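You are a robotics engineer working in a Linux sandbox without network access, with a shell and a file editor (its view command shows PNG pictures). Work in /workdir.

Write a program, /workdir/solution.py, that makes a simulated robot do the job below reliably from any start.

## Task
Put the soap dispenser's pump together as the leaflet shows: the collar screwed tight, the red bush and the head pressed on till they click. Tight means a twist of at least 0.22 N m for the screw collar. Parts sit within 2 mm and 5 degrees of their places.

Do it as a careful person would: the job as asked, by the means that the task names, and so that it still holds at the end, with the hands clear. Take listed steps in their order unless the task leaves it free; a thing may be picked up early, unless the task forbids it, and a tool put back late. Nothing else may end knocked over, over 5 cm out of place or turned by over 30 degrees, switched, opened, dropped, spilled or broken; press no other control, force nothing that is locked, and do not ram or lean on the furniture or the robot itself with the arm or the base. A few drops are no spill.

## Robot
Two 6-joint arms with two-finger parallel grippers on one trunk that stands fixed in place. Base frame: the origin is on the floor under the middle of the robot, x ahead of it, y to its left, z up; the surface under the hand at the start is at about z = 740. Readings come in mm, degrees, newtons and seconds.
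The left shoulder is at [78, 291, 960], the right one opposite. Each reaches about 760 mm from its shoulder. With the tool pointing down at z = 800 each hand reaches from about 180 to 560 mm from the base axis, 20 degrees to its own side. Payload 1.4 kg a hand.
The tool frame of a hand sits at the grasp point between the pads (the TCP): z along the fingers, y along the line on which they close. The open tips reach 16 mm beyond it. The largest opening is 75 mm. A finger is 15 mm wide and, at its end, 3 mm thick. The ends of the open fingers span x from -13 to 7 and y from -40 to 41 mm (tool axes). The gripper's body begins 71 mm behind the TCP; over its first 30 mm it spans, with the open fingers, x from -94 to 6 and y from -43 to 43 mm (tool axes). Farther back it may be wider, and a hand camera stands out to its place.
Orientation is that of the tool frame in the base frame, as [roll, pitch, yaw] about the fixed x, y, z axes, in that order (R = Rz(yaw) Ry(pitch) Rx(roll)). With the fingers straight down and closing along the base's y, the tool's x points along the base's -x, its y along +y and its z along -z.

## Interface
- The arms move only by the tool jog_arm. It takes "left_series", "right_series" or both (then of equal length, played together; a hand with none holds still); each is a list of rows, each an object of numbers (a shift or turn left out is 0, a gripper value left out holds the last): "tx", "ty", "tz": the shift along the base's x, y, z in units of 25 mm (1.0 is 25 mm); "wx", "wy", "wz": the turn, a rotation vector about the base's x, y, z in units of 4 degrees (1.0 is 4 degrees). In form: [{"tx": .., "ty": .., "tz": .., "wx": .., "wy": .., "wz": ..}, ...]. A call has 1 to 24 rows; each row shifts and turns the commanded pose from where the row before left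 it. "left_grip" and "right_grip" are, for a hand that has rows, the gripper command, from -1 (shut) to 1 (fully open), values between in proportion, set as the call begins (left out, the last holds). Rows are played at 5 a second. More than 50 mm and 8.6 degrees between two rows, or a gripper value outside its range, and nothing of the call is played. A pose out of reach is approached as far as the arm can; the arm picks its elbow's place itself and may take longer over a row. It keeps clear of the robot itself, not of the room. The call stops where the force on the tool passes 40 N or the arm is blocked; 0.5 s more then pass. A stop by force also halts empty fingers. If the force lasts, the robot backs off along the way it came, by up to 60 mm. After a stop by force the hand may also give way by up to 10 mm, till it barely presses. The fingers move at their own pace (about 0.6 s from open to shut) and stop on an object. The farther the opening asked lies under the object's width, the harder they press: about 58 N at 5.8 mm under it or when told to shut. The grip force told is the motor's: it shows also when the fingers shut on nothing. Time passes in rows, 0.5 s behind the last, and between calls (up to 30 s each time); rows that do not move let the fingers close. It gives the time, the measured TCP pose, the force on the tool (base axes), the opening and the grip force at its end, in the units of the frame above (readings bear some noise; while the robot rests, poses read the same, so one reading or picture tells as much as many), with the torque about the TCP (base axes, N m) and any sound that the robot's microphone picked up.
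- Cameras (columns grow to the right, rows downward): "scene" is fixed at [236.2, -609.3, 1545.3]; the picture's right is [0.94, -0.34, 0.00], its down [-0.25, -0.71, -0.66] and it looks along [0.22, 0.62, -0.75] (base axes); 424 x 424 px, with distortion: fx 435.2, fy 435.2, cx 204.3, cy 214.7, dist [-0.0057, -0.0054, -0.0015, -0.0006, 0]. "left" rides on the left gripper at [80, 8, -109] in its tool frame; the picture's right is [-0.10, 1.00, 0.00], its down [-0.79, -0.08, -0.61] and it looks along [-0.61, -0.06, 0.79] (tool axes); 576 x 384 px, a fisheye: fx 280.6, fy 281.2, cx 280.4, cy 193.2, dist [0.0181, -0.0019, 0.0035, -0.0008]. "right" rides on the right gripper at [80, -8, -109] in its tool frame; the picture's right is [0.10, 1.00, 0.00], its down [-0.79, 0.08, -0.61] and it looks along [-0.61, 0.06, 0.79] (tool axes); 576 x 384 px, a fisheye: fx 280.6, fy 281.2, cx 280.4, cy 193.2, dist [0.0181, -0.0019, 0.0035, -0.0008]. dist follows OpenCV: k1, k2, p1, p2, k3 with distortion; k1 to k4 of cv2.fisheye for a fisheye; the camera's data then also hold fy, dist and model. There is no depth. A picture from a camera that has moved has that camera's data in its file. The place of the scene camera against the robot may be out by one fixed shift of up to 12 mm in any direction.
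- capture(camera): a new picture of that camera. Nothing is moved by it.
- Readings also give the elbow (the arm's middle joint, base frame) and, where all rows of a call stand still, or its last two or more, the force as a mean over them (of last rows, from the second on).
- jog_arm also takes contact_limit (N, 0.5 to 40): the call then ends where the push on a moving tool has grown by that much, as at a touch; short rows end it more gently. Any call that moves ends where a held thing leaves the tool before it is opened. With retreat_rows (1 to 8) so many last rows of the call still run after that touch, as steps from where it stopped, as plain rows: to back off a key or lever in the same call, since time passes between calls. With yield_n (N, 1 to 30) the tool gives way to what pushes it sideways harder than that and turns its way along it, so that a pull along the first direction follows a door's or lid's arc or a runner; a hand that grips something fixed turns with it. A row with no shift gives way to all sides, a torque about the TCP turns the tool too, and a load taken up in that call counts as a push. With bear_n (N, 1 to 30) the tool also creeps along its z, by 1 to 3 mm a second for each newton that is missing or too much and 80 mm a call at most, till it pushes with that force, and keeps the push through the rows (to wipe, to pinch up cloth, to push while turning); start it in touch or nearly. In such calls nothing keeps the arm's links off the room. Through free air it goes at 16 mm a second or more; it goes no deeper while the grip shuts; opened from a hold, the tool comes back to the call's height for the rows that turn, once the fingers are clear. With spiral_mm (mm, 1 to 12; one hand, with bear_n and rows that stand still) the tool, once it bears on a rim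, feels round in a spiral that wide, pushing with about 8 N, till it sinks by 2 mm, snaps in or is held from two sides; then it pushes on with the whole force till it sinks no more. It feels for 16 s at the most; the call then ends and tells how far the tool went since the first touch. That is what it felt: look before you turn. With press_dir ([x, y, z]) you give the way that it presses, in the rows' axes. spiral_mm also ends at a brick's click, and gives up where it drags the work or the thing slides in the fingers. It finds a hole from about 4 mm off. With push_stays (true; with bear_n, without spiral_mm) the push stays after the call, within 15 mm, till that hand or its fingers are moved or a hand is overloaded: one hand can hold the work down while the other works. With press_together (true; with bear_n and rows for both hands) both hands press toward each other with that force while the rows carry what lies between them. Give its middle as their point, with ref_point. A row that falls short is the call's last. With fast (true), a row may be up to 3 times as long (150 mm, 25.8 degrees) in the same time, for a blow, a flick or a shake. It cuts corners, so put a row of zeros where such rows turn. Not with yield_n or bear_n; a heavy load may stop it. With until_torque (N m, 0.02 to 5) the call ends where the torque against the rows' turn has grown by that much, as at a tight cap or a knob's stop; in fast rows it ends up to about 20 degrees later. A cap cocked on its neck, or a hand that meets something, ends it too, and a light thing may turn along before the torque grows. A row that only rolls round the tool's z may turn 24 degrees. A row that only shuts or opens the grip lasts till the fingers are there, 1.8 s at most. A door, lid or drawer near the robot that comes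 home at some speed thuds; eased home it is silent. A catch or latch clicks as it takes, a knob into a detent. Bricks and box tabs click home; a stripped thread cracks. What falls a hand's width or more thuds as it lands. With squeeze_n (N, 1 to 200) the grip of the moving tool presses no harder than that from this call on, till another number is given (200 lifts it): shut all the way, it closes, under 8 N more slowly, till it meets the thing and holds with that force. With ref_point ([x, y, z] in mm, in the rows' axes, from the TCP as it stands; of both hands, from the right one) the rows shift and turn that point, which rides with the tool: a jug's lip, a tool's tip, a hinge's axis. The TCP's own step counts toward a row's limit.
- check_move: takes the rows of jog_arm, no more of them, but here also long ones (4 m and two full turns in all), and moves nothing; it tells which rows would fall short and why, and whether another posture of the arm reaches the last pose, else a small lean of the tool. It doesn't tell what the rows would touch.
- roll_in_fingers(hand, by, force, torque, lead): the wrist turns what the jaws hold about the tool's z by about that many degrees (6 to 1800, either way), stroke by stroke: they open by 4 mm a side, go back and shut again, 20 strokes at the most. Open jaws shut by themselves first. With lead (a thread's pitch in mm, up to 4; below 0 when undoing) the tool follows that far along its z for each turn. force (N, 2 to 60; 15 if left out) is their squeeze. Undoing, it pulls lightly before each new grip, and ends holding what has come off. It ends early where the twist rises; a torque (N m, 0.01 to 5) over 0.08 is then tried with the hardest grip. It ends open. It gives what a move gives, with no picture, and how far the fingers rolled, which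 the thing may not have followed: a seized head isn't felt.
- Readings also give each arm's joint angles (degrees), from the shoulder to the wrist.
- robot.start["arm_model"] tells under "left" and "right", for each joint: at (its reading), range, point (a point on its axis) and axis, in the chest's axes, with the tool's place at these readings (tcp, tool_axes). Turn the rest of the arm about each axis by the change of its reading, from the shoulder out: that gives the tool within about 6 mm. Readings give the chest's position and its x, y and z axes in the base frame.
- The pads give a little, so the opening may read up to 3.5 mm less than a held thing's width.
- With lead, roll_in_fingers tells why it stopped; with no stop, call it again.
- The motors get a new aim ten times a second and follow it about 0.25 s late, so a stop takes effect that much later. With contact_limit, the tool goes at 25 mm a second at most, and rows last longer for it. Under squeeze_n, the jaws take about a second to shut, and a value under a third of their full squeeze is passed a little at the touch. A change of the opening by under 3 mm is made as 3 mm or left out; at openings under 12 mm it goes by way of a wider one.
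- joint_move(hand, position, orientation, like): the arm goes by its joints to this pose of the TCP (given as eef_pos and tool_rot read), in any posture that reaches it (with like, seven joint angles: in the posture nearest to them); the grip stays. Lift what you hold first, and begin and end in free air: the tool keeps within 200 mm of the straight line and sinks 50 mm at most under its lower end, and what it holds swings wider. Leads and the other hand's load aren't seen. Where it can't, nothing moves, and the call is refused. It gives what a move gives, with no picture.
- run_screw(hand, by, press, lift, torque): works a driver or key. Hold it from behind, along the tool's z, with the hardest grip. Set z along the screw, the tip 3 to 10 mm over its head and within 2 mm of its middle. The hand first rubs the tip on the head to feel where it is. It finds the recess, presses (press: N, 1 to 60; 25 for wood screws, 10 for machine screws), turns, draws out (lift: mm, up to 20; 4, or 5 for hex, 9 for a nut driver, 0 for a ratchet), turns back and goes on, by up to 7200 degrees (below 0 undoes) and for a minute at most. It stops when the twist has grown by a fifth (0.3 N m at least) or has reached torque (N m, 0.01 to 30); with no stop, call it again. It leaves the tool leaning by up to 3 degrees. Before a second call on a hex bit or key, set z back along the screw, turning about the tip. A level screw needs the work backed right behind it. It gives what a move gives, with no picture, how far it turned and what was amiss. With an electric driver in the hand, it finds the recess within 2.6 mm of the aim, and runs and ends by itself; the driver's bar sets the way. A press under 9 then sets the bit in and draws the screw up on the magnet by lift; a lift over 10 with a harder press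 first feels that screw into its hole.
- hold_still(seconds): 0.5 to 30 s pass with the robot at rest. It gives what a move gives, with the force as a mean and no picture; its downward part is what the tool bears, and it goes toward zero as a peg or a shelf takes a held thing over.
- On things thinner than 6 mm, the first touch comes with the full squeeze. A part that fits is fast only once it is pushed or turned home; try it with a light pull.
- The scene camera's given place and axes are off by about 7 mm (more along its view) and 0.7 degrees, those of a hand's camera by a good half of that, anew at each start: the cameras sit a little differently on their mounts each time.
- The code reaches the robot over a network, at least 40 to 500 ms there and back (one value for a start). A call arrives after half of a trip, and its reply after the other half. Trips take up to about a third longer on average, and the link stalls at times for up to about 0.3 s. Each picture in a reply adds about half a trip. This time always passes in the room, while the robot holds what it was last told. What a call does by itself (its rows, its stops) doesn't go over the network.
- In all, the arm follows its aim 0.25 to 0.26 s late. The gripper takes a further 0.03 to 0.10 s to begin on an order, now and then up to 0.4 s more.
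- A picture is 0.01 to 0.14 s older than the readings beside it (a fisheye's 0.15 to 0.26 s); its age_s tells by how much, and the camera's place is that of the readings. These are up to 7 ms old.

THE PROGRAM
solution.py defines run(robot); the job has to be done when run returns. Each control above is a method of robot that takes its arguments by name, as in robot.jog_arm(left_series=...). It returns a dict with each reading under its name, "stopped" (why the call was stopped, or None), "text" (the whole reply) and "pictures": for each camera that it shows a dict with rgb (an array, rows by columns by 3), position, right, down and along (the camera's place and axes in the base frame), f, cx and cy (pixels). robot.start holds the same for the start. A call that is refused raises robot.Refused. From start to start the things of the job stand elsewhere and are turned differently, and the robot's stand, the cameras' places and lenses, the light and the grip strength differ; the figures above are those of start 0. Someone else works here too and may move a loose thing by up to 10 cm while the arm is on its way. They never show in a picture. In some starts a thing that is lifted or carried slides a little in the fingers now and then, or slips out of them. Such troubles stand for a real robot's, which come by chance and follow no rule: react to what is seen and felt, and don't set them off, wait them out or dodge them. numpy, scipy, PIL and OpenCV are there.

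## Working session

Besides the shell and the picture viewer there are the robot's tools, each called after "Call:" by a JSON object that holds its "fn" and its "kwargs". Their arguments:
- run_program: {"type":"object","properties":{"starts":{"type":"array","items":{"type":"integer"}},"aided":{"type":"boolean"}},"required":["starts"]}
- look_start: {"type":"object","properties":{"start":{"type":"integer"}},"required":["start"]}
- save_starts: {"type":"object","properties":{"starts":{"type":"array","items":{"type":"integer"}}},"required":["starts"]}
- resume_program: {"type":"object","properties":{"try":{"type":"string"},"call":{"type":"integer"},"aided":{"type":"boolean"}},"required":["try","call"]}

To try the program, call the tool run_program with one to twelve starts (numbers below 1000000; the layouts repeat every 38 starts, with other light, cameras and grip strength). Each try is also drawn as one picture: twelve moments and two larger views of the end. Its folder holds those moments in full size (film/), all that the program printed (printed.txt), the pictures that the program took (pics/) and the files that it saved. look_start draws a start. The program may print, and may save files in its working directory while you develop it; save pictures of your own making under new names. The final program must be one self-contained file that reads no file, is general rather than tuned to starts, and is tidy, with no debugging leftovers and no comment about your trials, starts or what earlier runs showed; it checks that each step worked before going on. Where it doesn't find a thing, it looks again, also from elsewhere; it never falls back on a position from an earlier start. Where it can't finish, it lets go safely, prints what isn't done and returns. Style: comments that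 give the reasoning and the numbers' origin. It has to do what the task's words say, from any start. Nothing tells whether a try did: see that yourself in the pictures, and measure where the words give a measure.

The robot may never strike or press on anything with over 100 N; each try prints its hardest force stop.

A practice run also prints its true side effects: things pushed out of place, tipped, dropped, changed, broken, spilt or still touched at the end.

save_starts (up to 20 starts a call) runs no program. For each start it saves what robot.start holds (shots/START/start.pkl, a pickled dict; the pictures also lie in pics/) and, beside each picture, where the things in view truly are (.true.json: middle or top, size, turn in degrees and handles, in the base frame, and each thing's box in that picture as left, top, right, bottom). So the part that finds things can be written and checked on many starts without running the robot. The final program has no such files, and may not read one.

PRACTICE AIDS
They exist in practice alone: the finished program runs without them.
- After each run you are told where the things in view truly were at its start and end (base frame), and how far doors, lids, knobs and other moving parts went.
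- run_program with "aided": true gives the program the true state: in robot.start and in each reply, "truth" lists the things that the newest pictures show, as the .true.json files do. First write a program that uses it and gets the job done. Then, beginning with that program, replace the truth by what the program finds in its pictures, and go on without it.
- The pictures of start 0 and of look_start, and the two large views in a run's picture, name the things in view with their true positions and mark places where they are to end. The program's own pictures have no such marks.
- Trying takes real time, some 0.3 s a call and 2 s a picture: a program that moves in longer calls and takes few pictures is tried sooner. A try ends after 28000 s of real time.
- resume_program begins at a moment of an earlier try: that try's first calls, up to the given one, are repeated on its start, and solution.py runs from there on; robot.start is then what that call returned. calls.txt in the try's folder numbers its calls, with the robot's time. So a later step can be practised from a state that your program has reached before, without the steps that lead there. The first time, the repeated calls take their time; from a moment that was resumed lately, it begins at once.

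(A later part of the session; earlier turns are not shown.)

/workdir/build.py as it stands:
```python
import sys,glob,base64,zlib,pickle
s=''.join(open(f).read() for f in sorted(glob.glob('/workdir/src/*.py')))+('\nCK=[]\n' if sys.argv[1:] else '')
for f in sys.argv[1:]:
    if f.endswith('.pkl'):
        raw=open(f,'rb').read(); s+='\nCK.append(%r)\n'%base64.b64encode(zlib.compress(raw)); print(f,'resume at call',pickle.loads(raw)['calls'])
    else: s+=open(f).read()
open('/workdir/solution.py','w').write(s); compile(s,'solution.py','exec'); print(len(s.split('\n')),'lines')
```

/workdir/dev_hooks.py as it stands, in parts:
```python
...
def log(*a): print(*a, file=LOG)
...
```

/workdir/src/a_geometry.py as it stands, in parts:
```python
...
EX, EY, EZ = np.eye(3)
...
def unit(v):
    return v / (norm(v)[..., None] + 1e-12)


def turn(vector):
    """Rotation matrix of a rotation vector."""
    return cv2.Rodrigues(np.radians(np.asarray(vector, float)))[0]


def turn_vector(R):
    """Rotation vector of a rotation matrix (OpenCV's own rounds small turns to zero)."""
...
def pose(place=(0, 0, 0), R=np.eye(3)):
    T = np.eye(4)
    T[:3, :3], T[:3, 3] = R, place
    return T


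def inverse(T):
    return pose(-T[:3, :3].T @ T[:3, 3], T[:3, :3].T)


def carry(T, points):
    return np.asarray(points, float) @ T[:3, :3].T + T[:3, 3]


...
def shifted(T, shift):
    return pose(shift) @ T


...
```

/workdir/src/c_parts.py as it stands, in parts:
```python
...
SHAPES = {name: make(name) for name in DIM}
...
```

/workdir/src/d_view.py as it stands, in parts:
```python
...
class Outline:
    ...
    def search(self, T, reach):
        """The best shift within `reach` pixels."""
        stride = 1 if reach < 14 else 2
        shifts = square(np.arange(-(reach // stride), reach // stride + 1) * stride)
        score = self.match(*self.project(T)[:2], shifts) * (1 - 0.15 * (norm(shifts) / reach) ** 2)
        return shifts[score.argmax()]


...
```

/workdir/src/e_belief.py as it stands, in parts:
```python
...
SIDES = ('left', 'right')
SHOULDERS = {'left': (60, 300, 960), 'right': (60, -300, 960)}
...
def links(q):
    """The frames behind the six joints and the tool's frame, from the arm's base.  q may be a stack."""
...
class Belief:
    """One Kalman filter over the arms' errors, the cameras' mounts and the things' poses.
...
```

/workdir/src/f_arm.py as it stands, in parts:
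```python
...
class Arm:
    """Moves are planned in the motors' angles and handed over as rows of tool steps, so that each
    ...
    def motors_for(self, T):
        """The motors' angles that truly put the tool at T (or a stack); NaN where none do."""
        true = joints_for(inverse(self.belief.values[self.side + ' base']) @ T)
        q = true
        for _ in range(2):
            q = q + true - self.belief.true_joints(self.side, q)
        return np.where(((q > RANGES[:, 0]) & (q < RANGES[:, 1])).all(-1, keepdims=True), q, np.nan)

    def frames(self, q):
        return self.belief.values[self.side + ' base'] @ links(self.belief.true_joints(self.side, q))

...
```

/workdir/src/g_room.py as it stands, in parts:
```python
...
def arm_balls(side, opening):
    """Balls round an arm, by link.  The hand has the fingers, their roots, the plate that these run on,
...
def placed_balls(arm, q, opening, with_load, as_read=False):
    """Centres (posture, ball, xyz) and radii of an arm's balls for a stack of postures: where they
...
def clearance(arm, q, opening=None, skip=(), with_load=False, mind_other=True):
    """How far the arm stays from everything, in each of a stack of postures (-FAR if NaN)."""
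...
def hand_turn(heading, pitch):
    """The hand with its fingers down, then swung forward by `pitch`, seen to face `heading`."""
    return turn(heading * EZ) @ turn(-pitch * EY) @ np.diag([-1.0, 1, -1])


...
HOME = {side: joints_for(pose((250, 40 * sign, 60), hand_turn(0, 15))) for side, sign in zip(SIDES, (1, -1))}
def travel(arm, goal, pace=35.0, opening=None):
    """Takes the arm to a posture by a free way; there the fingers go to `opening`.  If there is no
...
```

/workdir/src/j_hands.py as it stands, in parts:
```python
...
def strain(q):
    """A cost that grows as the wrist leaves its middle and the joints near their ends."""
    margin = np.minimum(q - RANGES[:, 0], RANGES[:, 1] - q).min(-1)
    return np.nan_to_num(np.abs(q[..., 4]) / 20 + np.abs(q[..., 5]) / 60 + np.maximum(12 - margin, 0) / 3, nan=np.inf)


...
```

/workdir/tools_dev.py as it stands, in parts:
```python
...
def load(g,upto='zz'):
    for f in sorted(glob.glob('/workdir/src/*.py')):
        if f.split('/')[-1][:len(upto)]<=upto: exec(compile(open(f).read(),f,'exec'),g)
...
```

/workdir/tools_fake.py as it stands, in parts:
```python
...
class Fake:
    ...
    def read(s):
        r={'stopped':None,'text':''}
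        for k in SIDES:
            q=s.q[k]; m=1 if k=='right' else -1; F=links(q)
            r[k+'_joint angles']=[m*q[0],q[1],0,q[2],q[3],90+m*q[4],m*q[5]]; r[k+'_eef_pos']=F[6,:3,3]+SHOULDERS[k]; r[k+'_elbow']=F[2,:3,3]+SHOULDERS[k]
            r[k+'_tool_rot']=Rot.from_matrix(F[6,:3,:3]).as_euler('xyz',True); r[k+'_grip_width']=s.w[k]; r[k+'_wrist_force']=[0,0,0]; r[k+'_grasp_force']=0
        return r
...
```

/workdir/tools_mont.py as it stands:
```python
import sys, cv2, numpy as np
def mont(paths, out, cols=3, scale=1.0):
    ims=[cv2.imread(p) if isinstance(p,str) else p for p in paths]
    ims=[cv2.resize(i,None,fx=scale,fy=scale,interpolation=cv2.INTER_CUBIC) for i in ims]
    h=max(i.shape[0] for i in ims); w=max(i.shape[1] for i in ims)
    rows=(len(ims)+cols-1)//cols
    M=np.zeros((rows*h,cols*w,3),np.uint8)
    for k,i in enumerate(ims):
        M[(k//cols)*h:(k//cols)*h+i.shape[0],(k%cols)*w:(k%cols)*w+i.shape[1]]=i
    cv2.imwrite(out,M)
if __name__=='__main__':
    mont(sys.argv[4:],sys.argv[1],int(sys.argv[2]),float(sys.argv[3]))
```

```bash
cd /workdir && ls -t *.py tmp/*.py | head -20; grep -l "check_move" *.py tmp/*.py; awk '/^def run/{p++} p>=2' runs/045_start16/solution.py | tail -60; python3 -c "
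import pickle
for r in ('043','044','045'):
    d=pickle.load(open('runs/%s_start16/guard.pkl'%r,'rb')); print(len(d),d[0])"
```

```text
tmp/t2.py
tmp/t1.py
solution.py
tmp/s2.py
tools_fake.py
dev_run.py
tmp/w1.py
tmp/p2.py
tmp/p1.py
tools_replay.py
tmp/a7.py
tmp/a6.py
tmp/a5.py
dev_guard.py
tmp/a4.py
tmp/a3.py
tmp/a2.py
tmp/a1.py
tmp/g3.py
tmp/r1.py
dev_guard.py
exp1.py
def run(robot):
    belief = Belief(SHAPES)
    for k in SIDES: belief.values[k+' joints'][:]=0
    arms = [Arm(side, robot, belief) for side in SIDES]
    arms[0].other, arms[1].other = arms[1], arms[0]
    for a in arms: travel(a,HOME[a.side])
    rng=np.random.default_rng(1); out=[]
    def row(A,B): return dict(zip(('tx','ty','tz','wx','wy','wz'),np.r_[(B-A)[:3,3]/25,turn_vector(B[:3,:3]@A[:3,:3].T)/4].tolist()))
    def dist(T,ops):
        q=[a.motors_for(t[None]) for a,t in zip(arms,T)]
        if np.isnan(q).any(): return None
        (c0,r0),(c1,r1)=[placed_balls(a,x,o,False) for a,x,o in zip(arms,q,ops)]
        D=cdist(c0[0],c1[0])-r0[:,None]-r1; i,j=np.unravel_index(D.argmin(),D.shape); return D.min(),unit(c0[0,i]-c1[0,j]),q
    for ops in ((75,75),(20,20),(30,60))*14:
        for a,o in zip(arms,ops): a.fingers(o)
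        while True:
            c=rng.uniform((340,-60,930),(450,0,1000)); T1=pose(c,hand_turn(rng.uniform(-20,100),rng.uniform(-20,100))@turn(rng.uniform(-60,60)*EZ))
            q=arms[1].motors_for(T1[None])
            if strain(q)[0]<6 and clearance(arms[1],q)[0]>35: break
        travel(arms[1],q[0]); T1=arms[1].tool; n=0
        for _ in range(400):
            T=[pose(c+rng.normal(0,15 if n%2 else 60,3),hand_turn(rng.uniform(-100,20),rng.uniform(-20,100))@turn(rng.uniform(-60,60)*EZ)),T1]
            u=unit(T[1][:3,2]-T[0][:3,2]+0.3*EY); r=None
            for k in range(60):
                r=dist(T,ops)
                if r is None or r[0]>48: break
                T[0]=shifted(T[0],(u if r[0]<10 else r[1])*max(min(49-r[0],8),2))
            if r is None or not 48<r[0]<56 or strain(np.array(r[2])).max()>7 or clearance(arms[0],r[2][0],mind_other=False)[0]<39: continue
            steps=[shifted(T[0],-6*k*r[1]) for k in range(24)]
            steps=steps[:([k for k,s in enumerate(steps) if np.isnan(arms[0].motors_for(s)).any()]+[24])[0]]
            if len(steps)<10: continue
            start=pose(SHOULDERS['left'])@links(arms[0].aim)[6]
            try: t=robot.check_move(left_series=[row(A,B) for A,B in zip([start]+steps,steps)])['text']
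            except robot.Refused as e: t='REFUSED %s'%e
            import re
            m=re.search(r'\(row (\d+): the arm would meet the other arm',t)
            if m and int(m[1])>2:
                k=int(m[1])-1; steps=steps[:1]+[between(steps[k-1],steps[k],j/20) for j in range(-1,22)]
                t=robot.check_move(left_series=[row(A,B) for A,B in zip([start]+steps,steps)])['text']
            out.append((ops,steps,T[1],t)); n+=1
            if n>19: break
    pickle.dump(out,open('guard.pkl','wb'))
210 ((75, 75), [array([[-8.67746996e-01,  1.02313981e-01,  4.86360977e-01,
         3.29907190e+02],
       [ 1.13923128e-01,  9.93473009e-01, -5.73591764e-03,
         1.57370973e+02],
       [-4.83773368e-01,  5.04304385e-02, -8.73739148e-01,
         9.70567556e+02],
       [ 0.00000000e+00,  0.00000000e+00,  0.00000000e+00,
         1.00000000e+00]]), array([[-8.67746996e-01,  1.02313981e-01,  4.86360977e-01,
         3.30281900e+02],
       [ 1.13923128e-01,  9.93473009e-01, -5.73591764e-03,
         1.55011739e+02],
       [-4.83773368e-01,  5.04304385e-02, -8.73739148e-01,
         9.69830260e+02],
       [ 0.00000000e+00,  0.00000000e+00,  0.00000000e+00,
         1.00000000e+00]]), array([[-8.67746996e-01,  1.02313981e-01,  4.86360977e-01,
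         3.30656610e+02],
       [ 1.13923128e-01,  9.93473009e-01, -5.73591764e-03,
         1.52652504e+02],
       [-4.83773368e-01,  5.04304385e-02, -8.73739148e-01,
         9.69092965e+02],
       [ 0.00000000e+00,  0.00000000e+00,  0.00000000e+00,
         1.00000000e+00]]), array([[-8.67746996e-01,  1.02313981e-01,  4.86360977e-01,
         3.31031320e+02],
       [ 1.13923128e-01,  9.93473009e-01, -5.73591764e-03,
         1.50293270e+02],
       [-4.83773368e-01,  5.04304385e-02, -8.73739148e-01,
         9.68355669e+02],
       [ 0.00000000e+00,  0.00000000e+00,  0.00000000e+00,
         1.00000000e+00]]), array([[-8.67746996e-01,  1.02313981e-01,  4.86360977e-01,
         3.31406030e+02],
       [ 1.13923128e-01,  9.93473009e-01, -5.73591764e-03,
         1.47934035e+02],
       [-4.83773368e-01,  5.04304385e-02, -8.73739148e-01,
         9.67618373e+02],
       [ 0.00000000e+00,  0.00000000e+00,  0.00000000e+00,
         1.00000000e+00]]), array([[-8.67746996e-01,  1.02313981e-01,  4.86360977e-01,
         3.31780740e+02],
       [ 1.13923128e-01,  9.93473009e-01, -5.73591764e-03,
         1.45574801e+02],
       [-4.83773368e-01,  5.04304385e-02, -8.73739148e-01,
         9.66881077e+02],
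       [ 0.00000000e+00,  0.00000000e+00,  0.00000000e+00,
         1.00000000e+00]]), array([[-8.67746996e-01,  1.02313981e-01,  4.86360977e-01,
         3.32155450e+02],
       [ 1.13923128e-01,  9.93473009e-01, -5.73591764e-03,
         1.43215566e+02],
       [-4.83773368e-01,  5.04304385e-02, -8.73739148e-01,
         9.66143781e+02],
       [ 0.00000000e+00,  0.00000000e+00,  0.00000000e+00,
         1.00000000e+00]]), array([[-8.67746996e-01,  1.02313981e-01,  4.86360977e-01,
         3.32530159e+02],
       [ 1.13923128e-01,  9.93473009e-01, -5.73591764e-03,
         1.40856332e+02],
       [-4.83773368e-01,  5.04304385e-02, -8.73739148e-01,
         9.65406485e+02],
       [ 0.00000000e+00,  0.00000000e+00,  0.00000000e+00,
         1.00000000e+00]]), array([[-8.67746996e-01,  1.02313981e-01,  4.86360977e-01,
         3.32904869e+02],
       [ 1.13923128e-01,  9.93473009e-01, -5.73591764e-03,
         1.38497098e+02],
       [-4.83773368e-01,  5.04304385e-02, -8.73739148e-01,
         9.64669189e+02],
       [ 0.00000000e+00,  0.00000000e+00,  0.00000000e+00,
         1.00000000e+00]]), array([[-8.67746996e-01,  1.02313981e-01,  4.86360977e-01,
         3.33279579e+02],
       [ 1.13923128e-01,  9.93473009e-01, -5.73591764e-03,
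         1.36137863e+02],
       [-4.83773368e-01,  5.04304385e-02, -8.73739148e-01,
         9.63931893e+02],
       [ 0.00000000e+00,  0.00000000e+00,  0.00000000e+00,
         1.00000000e+00]]), array([[-8.67746996e-01,  1.02313981e-01,  4.86360977e-01,
         3.33654289e+02],
       [ 1.13923128e-01,  9.93473009e-01, -5.73591764e-03,
         1.33778629e+02],
       [-4.83773368e-01,  5.04304385e-02, -8.73739148e-01,
         9.63194597e+02],
       [ 0.00000000e+00,  0.00000000e+00,  0.00000000e+00,
         1.00000000e+00]]), array([[-8.67746996e-01,  1.02313981e-01,  4.86360977e-01,
         3.34028999e+02],
       [ 1.13923128e-01,  9.93473009e-01, -5.73591764e-03,
         1.31419394e+02],
       [-4.83773368e-01,  5.04304385e-02, -8.73739148e-01,
         9.62457301e+02],
       [ 0.00000000e+00,  0.00000000e+00,  0.00000000e+00,
         1.00000000e+00]]), array([[-8.67746996e-01,  1.02313981e-01,  4.86360977e-01,
         3.34403709e+02],
       [ 1.13923128e-01,  9.93473009e-01, -5.73591764e-03,
         1.29060160e+02],
       [-4.83773368e-01,  5.04304385e-02, -8.73739148e-01,
         9.61720006e+02],
       [ 0.00000000e+00,  0.00000000e+00,  0.00000000e+00,
         1.00000000e+00]]), array([[-8.67746996e-01,  1.02313981e-01,  4.86360977e-01,
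         3.34778419e+02],
       [ 1.13923128e-01,  9.93473009e-01, -5.73591764e-03,
         1.26700925e+02],
       [-4.83773368e-01,  5.04304385e-02, -8.73739148e-01,
         9.60982710e+02],
       [ 0.00000000e+00,  0.00000000e+00,  0.00000000e+00,
         1.00000000e+00]]), array([[-8.67746996e-01,  1.02313981e-01,  4.86360977e-01,
         3.35153129e+02],
       [ 1.13923128e-01,  9.93473009e-01, -5.73591764e-03,
         1.24341691e+02],
       [-4.83773368e-01,  5.04304385e-02, -8.73739148e-01,
         9.60245414e+02],
       [ 0.00000000e+00,  0.00000000e+00,  0.00000000e+00,
         1.00000000e+00]]), array([[-8.67746996e-01,  1.02313981e-01,  4.86360977e-01,
         3.35527839e+02],
       [ 1.13923128e-01,  9.93473009e-01, -5.73591764e-03,
         1.21982456e+02],
       [-4.83773368e-01,  5.04304385e-02, -8.73739148e-01,
         9.59508118e+02],
       [ 0.00000000e+00,  0.00000000e+00,  0.00000000e+00,
         1.00000000e+00]]), array([[-8.67746996e-01,  1.02313981e-01,  4.86360977e-01,
         3.35902549e+02],
       [ 1.13923128e-01,  9.93473009e-01, -5.73591764e-03,
         1.19623222e+02],
       [-4.83773368e-01,  5.04304385e-02, -8.73739148e-01,
         9.58770822e+02],
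       [ 0.00000000e+00,  0.00000000e+00,  0.00000000e+00,
         1.00000000e+00]]), array([[-8.67746996e-01,  1.02313981e-01,  4.86360977e-01,
         3.36277259e+02],
       [ 1.13923128e-01,  9.93473009e-01, -5.73591764e-03,
         1.17263987e+02],
       [-4.83773368e-01,  5.04304385e-02, -8.73739148e-01,
         9.58033526e+02],
       [ 0.00000000e+00,  0.00000000e+00,  0.00000000e+00,
         1.00000000e+00]]), array([[-8.67746996e-01,  1.02313981e-01,  4.86360977e-01,
         3.36651969e+02],
       [ 1.13923128e-01,  9.93473009e-01, -5.73591764e-03,
         1.14904753e+02],
       [-4.83773368e-01,  5.04304385e-02, -8.73739148e-01,
         9.57296230e+02],
       [ 0.00000000e+00,  0.00000000e+00,  0.00000000e+00,
         1.00000000e+00]]), array([[-8.67746996e-01,  1.02313981e-01,  4.86360977e-01,
         3.37026679e+02],
       [ 1.13923128e-01,  9.93473009e-01, -5.73591764e-03,
         1.12545519e+02],
       [-4.83773368e-01,  5.04304385e-02, -8.73739148e-01,
         9.56558934e+02],
       [ 0.00000000e+00,  0.00000000e+00,  0.00000000e+00,
         1.00000000e+00]]), array([[-8.67746996e-01,  1.02313981e-01,  4.86360977e-01,
         3.37401389e+02],
       [ 1.13923128e-01,  9.93473009e-01, -5.73591764e-03,
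         1.10186284e+02],
       [-4.83773368e-01,  5.04304385e-02, -8.73739148e-01,
         9.55821638e+02],
       [ 0.00000000e+00,  0.00000000e+00,  0.00000000e+00,
         1.00000000e+00]]), array([[-8.67746996e-01,  1.02313981e-01,  4.86360977e-01,
         3.37776099e+02],
       [ 1.13923128e-01,  9.93473009e-01, -5.73591764e-03,
         1.07827050e+02],
       [-4.83773368e-01,  5.04304385e-02, -8.73739148e-01,
         9.55084342e+02],
       [ 0.00000000e+00,  0.00000000e+00,  0.00000000e+00,
         1.00000000e+00]]), array([[-8.67746996e-01,  1.02313981e-01,  4.86360977e-01,
         3.38150809e+02],
       [ 1.13923128e-01,  9.93473009e-01, -5.73591764e-03,
         1.05467815e+02],
       [-4.83773368e-01,  5.04304385e-02, -8.73739148e-01,
         9.54347047e+02],
       [ 0.00000000e+00,  0.00000000e+00,  0.00000000e+00,
         1.00000000e+00]])], array([[ 2.28466258e-01, -8.49384214e-01,  4.75762153e-01,
         4.11007004e+02],
       [-4.09159764e-01,  3.59660565e-01,  8.38589628e-01,
         3.74582078e+01],
       [-8.83397677e-01, -3.86252165e-01, -2.65363541e-01,
         9.38868418e+02],
       [ 0.00000000e+00,  0.00000000e+00,  0.00000000e+00,
         1.00000000e+00]]), 'every row is in reach')
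360 ((75, 75), [array([[ 1.18188612e-01,  9.86900879e-01, -1.09809413e-01,
         3.58632750e+02],
       [ 3.22450979e-01, -1.42735303e-01, -9.35762790e-01,
         1.01568085e+02],
       [-9.39178800e-01,  7.51883527e-02, -3.35096842e-01,
         9.48735988e+02],
       [ 0.00000000e+00,  0.00000000e+00,  0.00000000e+00,
         1.00000000e+00]]), array([[ 1.18188612e-01,  9.86900879e-01, -1.09809413e-01,
         3.59569514e+02],
       [ 3.22450979e-01, -1.42735303e-01, -9.35762790e-01,
         9.93337084e+01],
       [-9.39178800e-01,  7.51883527e-02, -3.35096842e-01,
         9.49352458e+02],
       [ 0.00000000e+00,  0.00000000e+00,  0.00000000e+00,
         1.00000000e+00]]), array([[ 1.18188612e-01,  9.86900879e-01, -1.09809413e-01,
         3.60506277e+02],
       [ 3.22450979e-01, -1.42735303e-01, -9.35762790e-01,
         9.70993318e+01],
       [-9.39178800e-01,  7.51883527e-02, -3.35096842e-01,
         9.49968928e+02],
       [ 0.00000000e+00,  0.00000000e+00,  0.00000000e+00,
         1.00000000e+00]]), array([[ 1.18188612e-01,  9.86900879e-01, -1.09809413e-01,
         3.61443041e+02],
       [ 3.22450979e-01, -1.42735303e-01, -9.35762790e-01,
         9.48649552e+01],
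       [-9.39178800e-01,  7.51883527e-02, -3.35096842e-01,
         9.50585398e+02],
       [ 0.00000000e+00,  0.00000000e+00,  0.00000000e+00,
         1.00000000e+00]]), array([[ 1.18188612e-01,  9.86900879e-01, -1.09809413e-01,
         3.62379805e+02],
       [ 3.22450979e-01, -1.42735303e-01, -9.35762790e-01,
         9.26305786e+01],
       [-9.39178800e-01,  7.51883527e-02, -3.35096842e-01,
         9.51201867e+02],
       [ 0.00000000e+00,  0.00000000e+00,  0.00000000e+00,
         1.00000000e+00]]), array([[ 1.18188612e-01,  9.86900879e-01, -1.09809413e-01,
         3.63316569e+02],
       [ 3.22450979e-01, -1.42735303e-01, -9.35762790e-01,
         9.03962021e+01],
       [-9.39178800e-01,  7.51883527e-02, -3.35096842e-01,
         9.51818337e+02],
       [ 0.00000000e+00,  0.00000000e+00,  0.00000000e+00,
         1.00000000e+00]]), array([[ 1.18188612e-01,  9.86900879e-01, -1.09809413e-01,
         3.64253332e+02],
       [ 3.22450979e-01, -1.42735303e-01, -9.35762790e-01,
         8.81618255e+01],
       [-9.39178800e-01,  7.51883527e-02, -3.35096842e-01,
         9.52434807e+02],
       [ 0.00000000e+00,  0.00000000e+00,  0.00000000e+00,
         1.00000000e+00]]), array([[ 1.18188612e-01,  9.86900879e-01, -1.09809413e-01,
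         3.65190096e+02],
       [ 3.22450979e-01, -1.42735303e-01, -9.35762790e-01,
         8.59274489e+01],
       [-9.39178800e-01,  7.51883527e-02, -3.35096842e-01,
         9.53051277e+02],
       [ 0.00000000e+00,  0.00000000e+00,  0.00000000e+00,
         1.00000000e+00]]), array([[ 1.18188612e-01,  9.86900879e-01, -1.09809413e-01,
         3.66126860e+02],
       [ 3.22450979e-01, -1.42735303e-01, -9.35762790e-01,
         8.36930723e+01],
       [-9.39178800e-01,  7.51883527e-02, -3.35096842e-01,
         9.53667747e+02],
       [ 0.00000000e+00,  0.00000000e+00,  0.00000000e+00,
         1.00000000e+00]]), array([[ 1.18188612e-01,  9.86900879e-01, -1.09809413e-01,
         3.67063624e+02],
       [ 3.22450979e-01, -1.42735303e-01, -9.35762790e-01,
         8.14586958e+01],
       [-9.39178800e-01,  7.51883527e-02, -3.35096842e-01,
         9.54284216e+02],
       [ 0.00000000e+00,  0.00000000e+00,  0.00000000e+00,
         1.00000000e+00]]), array([[ 1.18188612e-01,  9.86900879e-01, -1.09809413e-01,
         3.68000387e+02],
       [ 3.22450979e-01, -1.42735303e-01, -9.35762790e-01,
         7.92243192e+01],
       [-9.39178800e-01,  7.51883527e-02, -3.35096842e-01,
         9.54900686e+02],
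       [ 0.00000000e+00,  0.00000000e+00,  0.00000000e+00,
         1.00000000e+00]]), array([[ 1.18188612e-01,  9.86900879e-01, -1.09809413e-01,
         3.68937151e+02],
       [ 3.22450979e-01, -1.42735303e-01, -9.35762790e-01,
         7.69899426e+01],
       [-9.39178800e-01,  7.51883527e-02, -3.35096842e-01,
         9.55517156e+02],
       [ 0.00000000e+00,  0.00000000e+00,  0.00000000e+00,
         1.00000000e+00]]), array([[ 1.18188612e-01,  9.86900879e-01, -1.09809413e-01,
         3.69873915e+02],
       [ 3.22450979e-01, -1.42735303e-01, -9.35762790e-01,
         7.47555660e+01],
       [-9.39178800e-01,  7.51883527e-02, -3.35096842e-01,
         9.56133626e+02],
       [ 0.00000000e+00,  0.00000000e+00,  0.00000000e+00,
         1.00000000e+00]]), array([[ 1.18188612e-01,  9.86900879e-01, -1.09809413e-01,
         3.70810678e+02],
       [ 3.22450979e-01, -1.42735303e-01, -9.35762790e-01,
         7.25211894e+01],
       [-9.39178800e-01,  7.51883527e-02, -3.35096842e-01,
         9.56750096e+02],
       [ 0.00000000e+00,  0.00000000e+00,  0.00000000e+00,
         1.00000000e+00]]), array([[ 1.18188612e-01,  9.86900879e-01, -1.09809413e-01,
         3.71747442e+02],
       [ 3.22450979e-01, -1.42735303e-01, -9.35762790e-01,
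         7.02868129e+01],
       [-9.39178800e-01,  7.51883527e-02, -3.35096842e-01,
         9.57366565e+02],
       [ 0.00000000e+00,  0.00000000e+00,  0.00000000e+00,
         1.00000000e+00]]), array([[ 1.18188612e-01,  9.86900879e-01, -1.09809413e-01,
         3.72684206e+02],
       [ 3.22450979e-01, -1.42735303e-01, -9.35762790e-01,
         6.80524363e+01],
       [-9.39178800e-01,  7.51883527e-02, -3.35096842e-01,
         9.57983035e+02],
       [ 0.00000000e+00,  0.00000000e+00,  0.00000000e+00,
         1.00000000e+00]]), array([[ 1.18188612e-01,  9.86900879e-01, -1.09809413e-01,
         3.73620970e+02],
       [ 3.22450979e-01, -1.42735303e-01, -9.35762790e-01,
         6.58180597e+01],
       [-9.39178800e-01,  7.51883527e-02, -3.35096842e-01,
         9.58599505e+02],
       [ 0.00000000e+00,  0.00000000e+00,  0.00000000e+00,
         1.00000000e+00]]), array([[ 1.18188612e-01,  9.86900879e-01, -1.09809413e-01,
         3.74557733e+02],
       [ 3.22450979e-01, -1.42735303e-01, -9.35762790e-01,
         6.35836831e+01],
       [-9.39178800e-01,  7.51883527e-02, -3.35096842e-01,
         9.59215975e+02],
       [ 0.00000000e+00,  0.00000000e+00,  0.00000000e+00,
         1.00000000e+00]]), array([[ 1.18188612e-01,  9.86900879e-01, -1.09809413e-01,
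         3.75494497e+02],
       [ 3.22450979e-01, -1.42735303e-01, -9.35762790e-01,
         6.13493066e+01],
       [-9.39178800e-01,  7.51883527e-02, -3.35096842e-01,
         9.59832445e+02],
       [ 0.00000000e+00,  0.00000000e+00,  0.00000000e+00,
         1.00000000e+00]]), array([[ 1.18188612e-01,  9.86900879e-01, -1.09809413e-01,
         3.76431261e+02],
       [ 3.22450979e-01, -1.42735303e-01, -9.35762790e-01,
         5.91149300e+01],
       [-9.39178800e-01,  7.51883527e-02, -3.35096842e-01,
         9.60448915e+02],
       [ 0.00000000e+00,  0.00000000e+00,  0.00000000e+00,
         1.00000000e+00]]), array([[ 1.18188612e-01,  9.86900879e-01, -1.09809413e-01,
         3.77368025e+02],
       [ 3.22450979e-01, -1.42735303e-01, -9.35762790e-01,
         5.68805534e+01],
       [-9.39178800e-01,  7.51883527e-02, -3.35096842e-01,
         9.61065384e+02],
       [ 0.00000000e+00,  0.00000000e+00,  0.00000000e+00,
         1.00000000e+00]]), array([[ 1.18188612e-01,  9.86900879e-01, -1.09809413e-01,
         3.78304788e+02],
       [ 3.22450979e-01, -1.42735303e-01, -9.35762790e-01,
         5.46461768e+01],
       [-9.39178800e-01,  7.51883527e-02, -3.35096842e-01,
         9.61681854e+02],
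       [ 0.00000000e+00,  0.00000000e+00,  0.00000000e+00,
         1.00000000e+00]]), array([[ 1.18188612e-01,  9.86900879e-01, -1.09809413e-01,
         3.79241552e+02],
       [ 3.22450979e-01, -1.42735303e-01, -9.35762790e-01,
         5.24118003e+01],
       [-9.39178800e-01,  7.51883527e-02, -3.35096842e-01,
         9.62298324e+02],
       [ 0.00000000e+00,  0.00000000e+00,  0.00000000e+00,
         1.00000000e+00]]), array([[ 1.18188612e-01,  9.86900879e-01, -1.09809413e-01,
         3.80178316e+02],
       [ 3.22450979e-01, -1.42735303e-01, -9.35762790e-01,
         5.01774237e+01],
       [-9.39178800e-01,  7.51883527e-02, -3.35096842e-01,
         9.62914794e+02],
       [ 0.00000000e+00,  0.00000000e+00,  0.00000000e+00,
         1.00000000e+00]])], array([[ 2.22879563e-01, -9.74713860e-01, -1.60496746e-02,
         3.94878148e+02],
       [-9.28718359e-01, -2.17309075e-01,  3.00431315e-01,
        -3.40311577e+00],
       [-2.96322306e-01, -5.20543727e-02, -9.53668408e-01,
         9.41191513e+02],
       [ 0.00000000e+00,  0.00000000e+00,  0.00000000e+00,
         1.00000000e+00]]), 'every row is in reach')
840 ((75, 75), [array([[ 1.18188612e-01,  9.86900879e-01, -1.09809413e-01,
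         3.54954613e+02],
       [ 3.22450979e-01, -1.42735303e-01, -9.35762790e-01,
         1.11168498e+02],
       [-9.39178800e-01,  7.51883527e-02, -3.35096842e-01,
         9.47451378e+02],
       [ 0.00000000e+00,  0.00000000e+00,  0.00000000e+00,
         1.00000000e+00]]), array([[ 1.18188612e-01,  9.86900879e-01, -1.09809413e-01,
         3.91509581e+02],
       [ 3.22450979e-01, -1.42735303e-01, -9.35762790e-01,
         4.44512577e+01],
       [-9.39178800e-01,  7.51883527e-02, -3.35096842e-01,
         9.82354590e+02],
       [ 0.00000000e+00,  0.00000000e+00,  0.00000000e+00,
         1.00000000e+00]]), array([[ 1.18188612e-01,  9.86900879e-01, -1.09809413e-01,
         3.91640602e+02],
       [ 3.22450979e-01, -1.42735303e-01, -9.35762790e-01,
         4.42121278e+01],
       [-9.39178800e-01,  7.51883527e-02, -3.35096842e-01,
         9.82479691e+02],
       [ 0.00000000e+00,  0.00000000e+00,  0.00000000e+00,
         1.00000000e+00]]), array([[ 1.18188612e-01,  9.86900879e-01, -1.09809413e-01,
         3.91771624e+02],
       [ 3.22450979e-01, -1.42735303e-01, -9.35762790e-01,
         4.39729979e+01],
       [-9.39178800e-01,  7.51883527e-02, -3.35096842e-01,
         9.82604792e+02],
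       [ 0.00000000e+00,  0.00000000e+00,  0.00000000e+00,
         1.00000000e+00]]), array([[ 1.18188612e-01,  9.86900879e-01, -1.09809413e-01,
         3.91902645e+02],
       [ 3.22450979e-01, -1.42735303e-01, -9.35762790e-01,
         4.37338680e+01],
       [-9.39178800e-01,  7.51883527e-02, -3.35096842e-01,
         9.82729893e+02],
       [ 0.00000000e+00,  0.00000000e+00,  0.00000000e+00,
         1.00000000e+00]]), array([[ 1.18188612e-01,  9.86900879e-01, -1.09809413e-01,
         3.92033667e+02],
       [ 3.22450979e-01, -1.42735303e-01, -9.35762790e-01,
         4.34947382e+01],
       [-9.39178800e-01,  7.51883527e-02, -3.35096842e-01,
         9.82854994e+02],
       [ 0.00000000e+00,  0.00000000e+00,  0.00000000e+00,
         1.00000000e+00]]), array([[ 1.18188612e-01,  9.86900879e-01, -1.09809413e-01,
         3.92164688e+02],
       [ 3.22450979e-01, -1.42735303e-01, -9.35762790e-01,
         4.32556083e+01],
       [-9.39178800e-01,  7.51883527e-02, -3.35096842e-01,
         9.82980095e+02],
       [ 0.00000000e+00,  0.00000000e+00,  0.00000000e+00,
         1.00000000e+00]]), array([[ 1.18188612e-01,  9.86900879e-01, -1.09809413e-01,
         3.92295709e+02],
       [ 3.22450979e-01, -1.42735303e-01, -9.35762790e-01,
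         4.30164784e+01],
       [-9.39178800e-01,  7.51883527e-02, -3.35096842e-01,
         9.83105197e+02],
       [ 0.00000000e+00,  0.00000000e+00,  0.00000000e+00,
         1.00000000e+00]]), array([[ 1.18188612e-01,  9.86900879e-01, -1.09809413e-01,
         3.92426731e+02],
       [ 3.22450979e-01, -1.42735303e-01, -9.35762790e-01,
         4.27773485e+01],
       [-9.39178800e-01,  7.51883527e-02, -3.35096842e-01,
         9.83230298e+02],
       [ 0.00000000e+00,  0.00000000e+00,  0.00000000e+00,
         1.00000000e+00]]), array([[ 1.18188612e-01,  9.86900879e-01, -1.09809413e-01,
         3.92557752e+02],
       [ 3.22450979e-01, -1.42735303e-01, -9.35762790e-01,
         4.25382186e+01],
       [-9.39178800e-01,  7.51883527e-02, -3.35096842e-01,
         9.83355399e+02],
       [ 0.00000000e+00,  0.00000000e+00,  0.00000000e+00,
         1.00000000e+00]]), array([[ 1.18188612e-01,  9.86900879e-01, -1.09809413e-01,
         3.92688773e+02],
       [ 3.22450979e-01, -1.42735303e-01, -9.35762790e-01,
         4.22990887e+01],
       [-9.39178800e-01,  7.51883527e-02, -3.35096842e-01,
         9.83480500e+02],
       [ 0.00000000e+00,  0.00000000e+00,  0.00000000e+00,
         1.00000000e+00]]), array([[ 1.18188612e-01,  9.86900879e-01, -1.09809413e-01,
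         3.92819795e+02],
       [ 3.22450979e-01, -1.42735303e-01, -9.35762790e-01,
         4.20599588e+01],
       [-9.39178800e-01,  7.51883527e-02, -3.35096842e-01,
         9.83605601e+02],
       [ 0.00000000e+00,  0.00000000e+00,  0.00000000e+00,
         1.00000000e+00]]), array([[ 1.18188612e-01,  9.86900879e-01, -1.09809413e-01,
         3.92950816e+02],
       [ 3.22450979e-01, -1.42735303e-01, -9.35762790e-01,
         4.18208289e+01],
       [-9.39178800e-01,  7.51883527e-02, -3.35096842e-01,
         9.83730702e+02],
       [ 0.00000000e+00,  0.00000000e+00,  0.00000000e+00,
         1.00000000e+00]]), array([[ 1.18188612e-01,  9.86900879e-01, -1.09809413e-01,
         3.93081838e+02],
       [ 3.22450979e-01, -1.42735303e-01, -9.35762790e-01,
         4.15816990e+01],
       [-9.39178800e-01,  7.51883527e-02, -3.35096842e-01,
         9.83855803e+02],
       [ 0.00000000e+00,  0.00000000e+00,  0.00000000e+00,
         1.00000000e+00]]), array([[ 1.18188612e-01,  9.86900879e-01, -1.09809413e-01,
         3.93212859e+02],
       [ 3.22450979e-01, -1.42735303e-01, -9.35762790e-01,
         4.13425691e+01],
       [-9.39178800e-01,  7.51883527e-02, -3.35096842e-01,
         9.83980904e+02],
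       [ 0.00000000e+00,  0.00000000e+00,  0.00000000e+00,
         1.00000000e+00]]), array([[ 1.18188612e-01,  9.86900879e-01, -1.09809413e-01,
         3.93343880e+02],
       [ 3.22450979e-01, -1.42735303e-01, -9.35762790e-01,
         4.11034392e+01],
       [-9.39178800e-01,  7.51883527e-02, -3.35096842e-01,
         9.84106005e+02],
       [ 0.00000000e+00,  0.00000000e+00,  0.00000000e+00,
         1.00000000e+00]]), array([[ 1.18188612e-01,  9.86900879e-01, -1.09809413e-01,
         3.93474902e+02],
       [ 3.22450979e-01, -1.42735303e-01, -9.35762790e-01,
         4.08643093e+01],
       [-9.39178800e-01,  7.51883527e-02, -3.35096842e-01,
         9.84231107e+02],
       [ 0.00000000e+00,  0.00000000e+00,  0.00000000e+00,
         1.00000000e+00]]), array([[ 1.18188612e-01,  9.86900879e-01, -1.09809413e-01,
         3.93605923e+02],
       [ 3.22450979e-01, -1.42735303e-01, -9.35762790e-01,
         4.06251794e+01],
       [-9.39178800e-01,  7.51883527e-02, -3.35096842e-01,
         9.84356208e+02],
       [ 0.00000000e+00,  0.00000000e+00,  0.00000000e+00,
         1.00000000e+00]]), array([[ 1.18188612e-01,  9.86900879e-01, -1.09809413e-01,
         3.93736945e+02],
       [ 3.22450979e-01, -1.42735303e-01, -9.35762790e-01,
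         4.03860495e+01],
       [-9.39178800e-01,  7.51883527e-02, -3.35096842e-01,
         9.84481309e+02],
       [ 0.00000000e+00,  0.00000000e+00,  0.00000000e+00,
         1.00000000e+00]]), array([[ 1.18188612e-01,  9.86900879e-01, -1.09809413e-01,
         3.93867966e+02],
       [ 3.22450979e-01, -1.42735303e-01, -9.35762790e-01,
         4.01469196e+01],
       [-9.39178800e-01,  7.51883527e-02, -3.35096842e-01,
         9.84606410e+02],
       [ 0.00000000e+00,  0.00000000e+00,  0.00000000e+00,
         1.00000000e+00]]), array([[ 1.18188612e-01,  9.86900879e-01, -1.09809413e-01,
         3.93998987e+02],
       [ 3.22450979e-01, -1.42735303e-01, -9.35762790e-01,
         3.99077898e+01],
       [-9.39178800e-01,  7.51883527e-02, -3.35096842e-01,
         9.84731511e+02],
       [ 0.00000000e+00,  0.00000000e+00,  0.00000000e+00,
         1.00000000e+00]]), array([[ 1.18188612e-01,  9.86900879e-01, -1.09809413e-01,
         3.94130009e+02],
       [ 3.22450979e-01, -1.42735303e-01, -9.35762790e-01,
         3.96686599e+01],
       [-9.39178800e-01,  7.51883527e-02, -3.35096842e-01,
         9.84856612e+02],
       [ 0.00000000e+00,  0.00000000e+00,  0.00000000e+00,
         1.00000000e+00]]), array([[ 1.18188612e-01,  9.86900879e-01, -1.09809413e-01,
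         3.94261030e+02],
       [ 3.22450979e-01, -1.42735303e-01, -9.35762790e-01,
         3.94295300e+01],
       [-9.39178800e-01,  7.51883527e-02, -3.35096842e-01,
         9.84981713e+02],
       [ 0.00000000e+00,  0.00000000e+00,  0.00000000e+00,
         1.00000000e+00]]), array([[ 1.18188612e-01,  9.86900879e-01, -1.09809413e-01,
         3.94392052e+02],
       [ 3.22450979e-01, -1.42735303e-01, -9.35762790e-01,
         3.91904001e+01],
       [-9.39178800e-01,  7.51883527e-02, -3.35096842e-01,
         9.85106814e+02],
       [ 0.00000000e+00,  0.00000000e+00,  0.00000000e+00,
         1.00000000e+00]])], array([[ 2.22391180e-01, -9.74841838e-01, -1.50184433e-02,
         3.95374892e+02],
       [-9.29867013e-01, -2.16711168e-01,  2.97293806e-01,
        -3.22660168e+00],
       [-2.93069105e-01, -5.21503655e-02, -9.54667921e-01,
         9.41048419e+02],
       [ 0.00000000e+00,  0.00000000e+00,  0.00000000e+00,
         1.00000000e+00]]), 'every row is in reach')
```

```bash
cd /workdir && cat > dev_guard2.py <<'E'

import re
def run(robot):
    belief = Belief(SHAPES)
    for k in SIDES: belief.values[k+' joints'][:]=0
    arms = [Arm(side, robot, belief) for side in SIDES]
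    arms[0].other, arms[1].other = arms[1], arms[0]
    L,R=arms
    for a in arms: travel(a,HOME[a.side])
    rng=np.random.default_rng(2); out=[]
    def row(A,B): return dict(zip(('tx','ty','tz','wx','wy','wz'),np.r_[(B-A)[:3,3]/25,turn_vector(B[:3,:3]@A[:3,:3].T)/4].tolist()))
    def dist(T):
        q=L.motors_for(T[None])
        if np.isnan(q).any(): return None
        (c0,r0),(c1,r1)=placed_balls(L,q,75,False),placed_balls(R,R.q[None],75,False)
        D=cdist(c0[0],c1[0])-r0[:,None]-r1; i,j=np.unravel_index(D.argmin(),D.shape); return D.min(),unit(c0[0,i]-c1[0,j]),q,i,j
    for qr in ([35,35,85,40,-40,30],[50,45,70,50,-60,60],[45,20,100,20,0,0],[60,55,55,30,-30,0],[25,50,65,50,-69,65],[70,30,80,10,-30,0]):
        try: travel(R,np.array(qr,float))
        except Trouble as e: log('skip',qr,e); continue
        F=R.frames(R.q); n=0
        for _ in range(3000):
            c=carry(F[2],(0,0,rng.uniform(-40,250)))+rng.normal(0,25,3)
            Rm=hand_turn(rng.uniform(-150,60),rng.uniform(-20,90))@turn(rng.uniform(-30,30)*EZ)
            p=[(-110,0,-166),(-44,0,-230),(-110,0,-166),(80,0,-110)][n%4]
            T=pose(c-Rm@p,Rm); u=unit(rng.normal(0,1,3)+(0,1,.3)); r=None
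            for k in range(50):
                r=dist(T)
                if r is not None and r[0]>70: break
                T=shifted(T,(u if r is None or r[0]<10 else r[1])*(8 if r is None else max(min(71-r[0],10),2)))
            if r is None or not 70<r[0]<80 or r[4]>6 or strain(r[2]).max()>8 or clearance(L,r[2],mind_other=False)[0]<39: continue
            steps=[shifted(T,-6*k*r[1]) for k in range(24)]
            steps=steps[:([k for k,s in enumerate(steps) if np.isnan(L.motors_for(s)).any()]+[24])[0]]
            if len(steps)<16: continue
            start=pose(SHOULDERS['left'])@links(L.aim)[6]
            try: t=robot.check_move(left_series=[row(A,B) for A,B in zip([start]+steps,steps)])['text']
            except robot.Refused as e: continue
            m=re.search(r'row (\d+): the arm would meet the other arm',t)
            out.append((R.q.copy(),L.motors_for(np.array(steps)),int(m[1]) if m else None,t[:200])); n+=1
            if n>69: break
        log(qr,n)
    pickle.dump(out,open('guard.pkl','wb'))
E
python3 build.py dev_hooks.py dev_guard2.py
```

```text
2625 lines
```

Call:
{"fn": "run_program", "kwargs": {"starts": [16], "aided": true}}

```text
start 16: the program ran to its end; ended at 371 s after 374 calls; force stops 0; side effects: none; picture: runs/047_start16/film.png
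truly, at the start (base frame, mm): soap dispenser middle [532.0, 15.0, 811.0], turned -86.0 degrees; seal ring middle [415.0, -35.0, 745.0], turned -110.0 degrees; pump barrel middle [460.0, 367.0, 780.0], turned 98.0 degrees; dip tube middle [460.0, -398.0, 789.0], turned -90.0 degrees; valve ball middle [367.0, 272.0, 746.0], turned 18.0 degrees; pump spring middle [534.0, -378.0, 758.0], turned -132.0 degrees; pump piston middle [461.0, -334.0, 785.0], turned -90.0 degrees; guide bush middle [366.0, -207.0, 747.0], turned -112.0 degrees; screw collar middle [498.0, -209.0, 763.0], turned 11.0 degrees; pump head middle [378.0, 24.0, 753.0], turned -91.0 degrees; drying board middle [455.0, 200.0, 771.0], turned -90.0 degrees; drying board middle [461.0, -270.0, 777.0], turned -90.0 degrees
truly, at the end (base frame, mm): soap dispenser middle [532.0, 15.0, 811.0], turned -86.0 degrees; seal ring middle [415.0, -35.0, 745.0], turned -110.0 degrees; pump barrel middle [460.0, 367.0, 780.0], turned 98.0 degrees; dip tube middle [460.0, -398.0, 789.0], turned -90.0 degrees; valve ball middle [367.0, 272.0, 746.0], turned 18.0 degrees; pump spring middle [534.0, -378.0, 758.0], turned -132.0 degrees; pump piston middle [461.0, -334.0, 785.0], turned -90.0 degrees; guide bush middle [366.0, -207.0, 747.0], turned -112.0 degrees; screw collar middle [498.0, -209.0, 763.0], turned 11.0 degrees; pump head middle [378.0, 24.0, 753.0], turned -91.0 degrees; drying board middle [455.0, 200.0, 771.0], turned -90.0 degrees
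```

```bash
cd /workdir && cat runs/047_start16/log.txt | cut -c1-100 | head; cat > tmp/t3.py <<'E'
exec(open('/workdir/tmp/cache.py').read())
d=pickle.load(open('runs/047_start16/guard.pkl','rb'))
print(len(d),sum(x[2] is not None for x in d), [x[3] for x in d if x[2] is None][:2])
S=[(qr,(q[max(k-2,0)]+q[k-1])/2,k) for qr,q,k,t in d if k and k<=len(q)]
def gaps(sets,S):
    out=[]
    for qr,ql,k in S:
        cs=[]
        for side,q in (('left',ql),('right',qr)):
            F=pose(SHOULDERS[side])@links(q); st=sets(side)
            cs.append((np.vstack([carry(F[l],v[:,:3]) for l,v in st.items()]),np.concatenate([v[:,3] for v in st.values()]),[(l,*v_[:3].round()) for l,v in st.items() for v_ in v],F))
        g=cdist(cs[0][0],cs[1][0])-cs[0][1][:,None]-cs[1][1]; i,j=np.unravel_index(g.argmin(),g.shape)
        out.append((g.min(),cs[0][2][i],cs[1][2][j],carry(inverse(cs[1][3][2]),cs[0][0][i]),k))
    return out
if __name__=='__main__':
    G=gaps(lambda s:arm_balls(s,75),S); g=np.array([x[0] for x in G]); print(np.percentile(g,[0,5,25,50,75,95,100]))
    import collections; by=collections.defaultdict(list)
    for x in G: by[(tuple(int(v) for v in x[1]),tuple(int(v) for v in x[2]))].append(x[0])
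    for k,v in sorted(by.items()):
        if len(v)>2: print(k,len(v),np.percentile(v,[0,50,100]).round())
    for x in sorted(G,key=lambda x:-x[0])[:14]: print('%.0f'%x[0],[int(v) for v in x[1]],[int(v) for v in x[2]],x[3].round(),x[4])
E
python3 tmp/t3.py
```

```text
[35, 35, 85, 40, -40, 30] 70
[50, 45, 70, 50, -60, 60] 70
[45, 20, 100, 20, 0, 0] 70
[60, 55, 55, 30, -30, 0] 70
[25, 50, 65, 50, -69, 65] 70
[70, 30, 80, 10, -30, 0] 16
366 317 ["left hand would fall short: row 1, 2, 3, 4, 5, 6, 7, 8, 9, 10, 11, 12, 13, 14, 15, 16, 17, 18, 19, 20, 21 (row 1: the arm would meet the robot's body; short by 95.0 mm and 0.0 degrees; no clear postur", "left hand would fall short: row 1, 2, 3, 4, 5, 6, 7, 8, 9, 10, 11, 12, 13, 14, 15, 16, 17, 18, 19, 20, 21, 22, 23, 24 (row 1: the arm would meet the robot's body; short by 100.0 mm and 14.0 degrees; n"]
[-52.   -22.    -4.12   8.    43.61  71.    72.9 ]
((4, -72, 0, 0), (1, 0, 0, 220)) 6 [-7. -2. 71.]
((4, -72, 0, 0), (2, 0, 0, 0)) 21 [ 4. 36. 73.]
((4, -72, 0, 0), (2, 0, 0, 65)) 20 [-4. 20. 39.]
((4, -72, 0, 0), (2, 0, 0, 190)) 5 [-22. -17.  71.]
((4, -72, 0, 0), (2, 0, 0, 252)) 5 [-18. -16.  -4.]
((6, -84, -52, -63), (1, 0, 0, 180)) 3 [-10.  -5.   8.]
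((6, -84, 52, -63), (1, 0, 0, 180)) 3 [-16. -16. -16.]
((6, -84, 52, -63), (1, 0, 0, 220)) 5 [ 2.  2. 71.]
((6, -84, 52, -63), (2, 0, 0, 0)) 5 [14. 44. 71.]
((6, -84, 52, -63), (2, 0, 0, 65)) 12 [-52.   8.  71.]
((6, -84, 52, -63), (2, 0, 0, 130)) 6 [-10.  35.  72.]
((6, -84, 52, -63), (2, 0, 0, 190)) 3 [-22. -16. -16.]
((6, -84, 52, -63), (2, 0, 0, 252)) 7 [-4.  2. 71.]
((6, -5, -39, 14), (2, 0, 0, 190)) 3 [-16. -10. -10.]
((6, -5, -39, 14), (2, 0, 0, 252)) 4 [1. 2. 2.]
((6, -1, -52, -63), (2, 0, 0, 252)) 8 [-11.  -4.  71.]
((6, -1, 52, -63), (1, 0, 0, 180)) 4 [-16.  28.  71.]
((6, 2, 45, -33), (2, 0, 0, 0)) 3 [51. 70. 71.]
((6, 6, -39, 14), (2, 0, 0, 0)) 4 [20. 50. 71.]
((6, 6, -39, 14), (2, 0, 0, 65)) 5 [44. 50. 71.]
((6, 6, -39, 14), (2, 0, 0, 130)) 6 [-10.   5.  38.]
((6, 6, -39, 14), (2, 0, 0, 190)) 6 [-10.  -1.   8.]
((6, 6, -39, 14), (2, 0, 0, 252)) 14 [-4.  2. 71.]
((6, 6, 39, 14), (2, 0, 0, 0)) 4 [ 8. 23. 38.]
((6, 6, 39, 14), (2, 0, 0, 65)) 3 [32. 44. 44.]
((6, 6, 39, 14), (2, 0, 0, 130)) 6 [ 8. 23. 50.]
((6, 84, 8, -113), (2, 0, 0, 0)) 5 [-4. 70. 71.]
((6, 84, 8, -113), (2, 0, 0, 65)) 6 [31. 35. 71.]
((6, 84, 8, -113), (2, 0, 0, 130)) 9 [-27.  -4.  71.]
((6, 84, 8, -113), (2, 0, 0, 190)) 10 [-22.  70.  72.]
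((6, 84, 8, -113), (2, 0, 0, 252)) 26 [-22.  -4.  71.]
73 [4, -72, 0, 0] [2, 0, 0, 0] [-40. 153.  13.] 1
72 [4, -72, 0, 0] [2, 0, 0, 0] [-58. 147.  17.] 1
72 [4, -72, 0, 0] [2, 0, 0, 0] [-74. 137.  31.] 1
72 [4, -72, 0, 0] [2, 0, 0, 0] [-13. 155.  30.] 1
72 [4, -72, 0, 0] [2, 0, 0, 0] [-31. 152.  30.] 1
72 [6, 84, 8, -113] [2, 0, 0, 190] [-113.   87.  221.] 1
72 [6, -84, -52, -63] [2, 0, 0, 0] [ 37. 127.  12.] 1
72 [6, -84, 52, -63] [2, 0, 0, 130] [ 24. 127.  98.] 1
71 [4, -72, 0, 0] [1, 0, 0, 220] [-20. 145. -79.] 1
71 [6, -84, 52, -63] [2, 0, 0, 252] [ 39. 127. 247.] 1
71 [6, 84, 8, -113] [1, 0, 0, 220] [-21. 138. -42.] 1
71 [4, -72, 0, 0] [2, 0, 0, 190] [ -2. 155. 162.] 1
71 [6, 6, 39, 14] [2, 0, 0, 252] [-116.   10.  221.] 1
71 [6, 84, 8, -113] [2, 0, 0, 252] [-105.   93.  289.] 1
```

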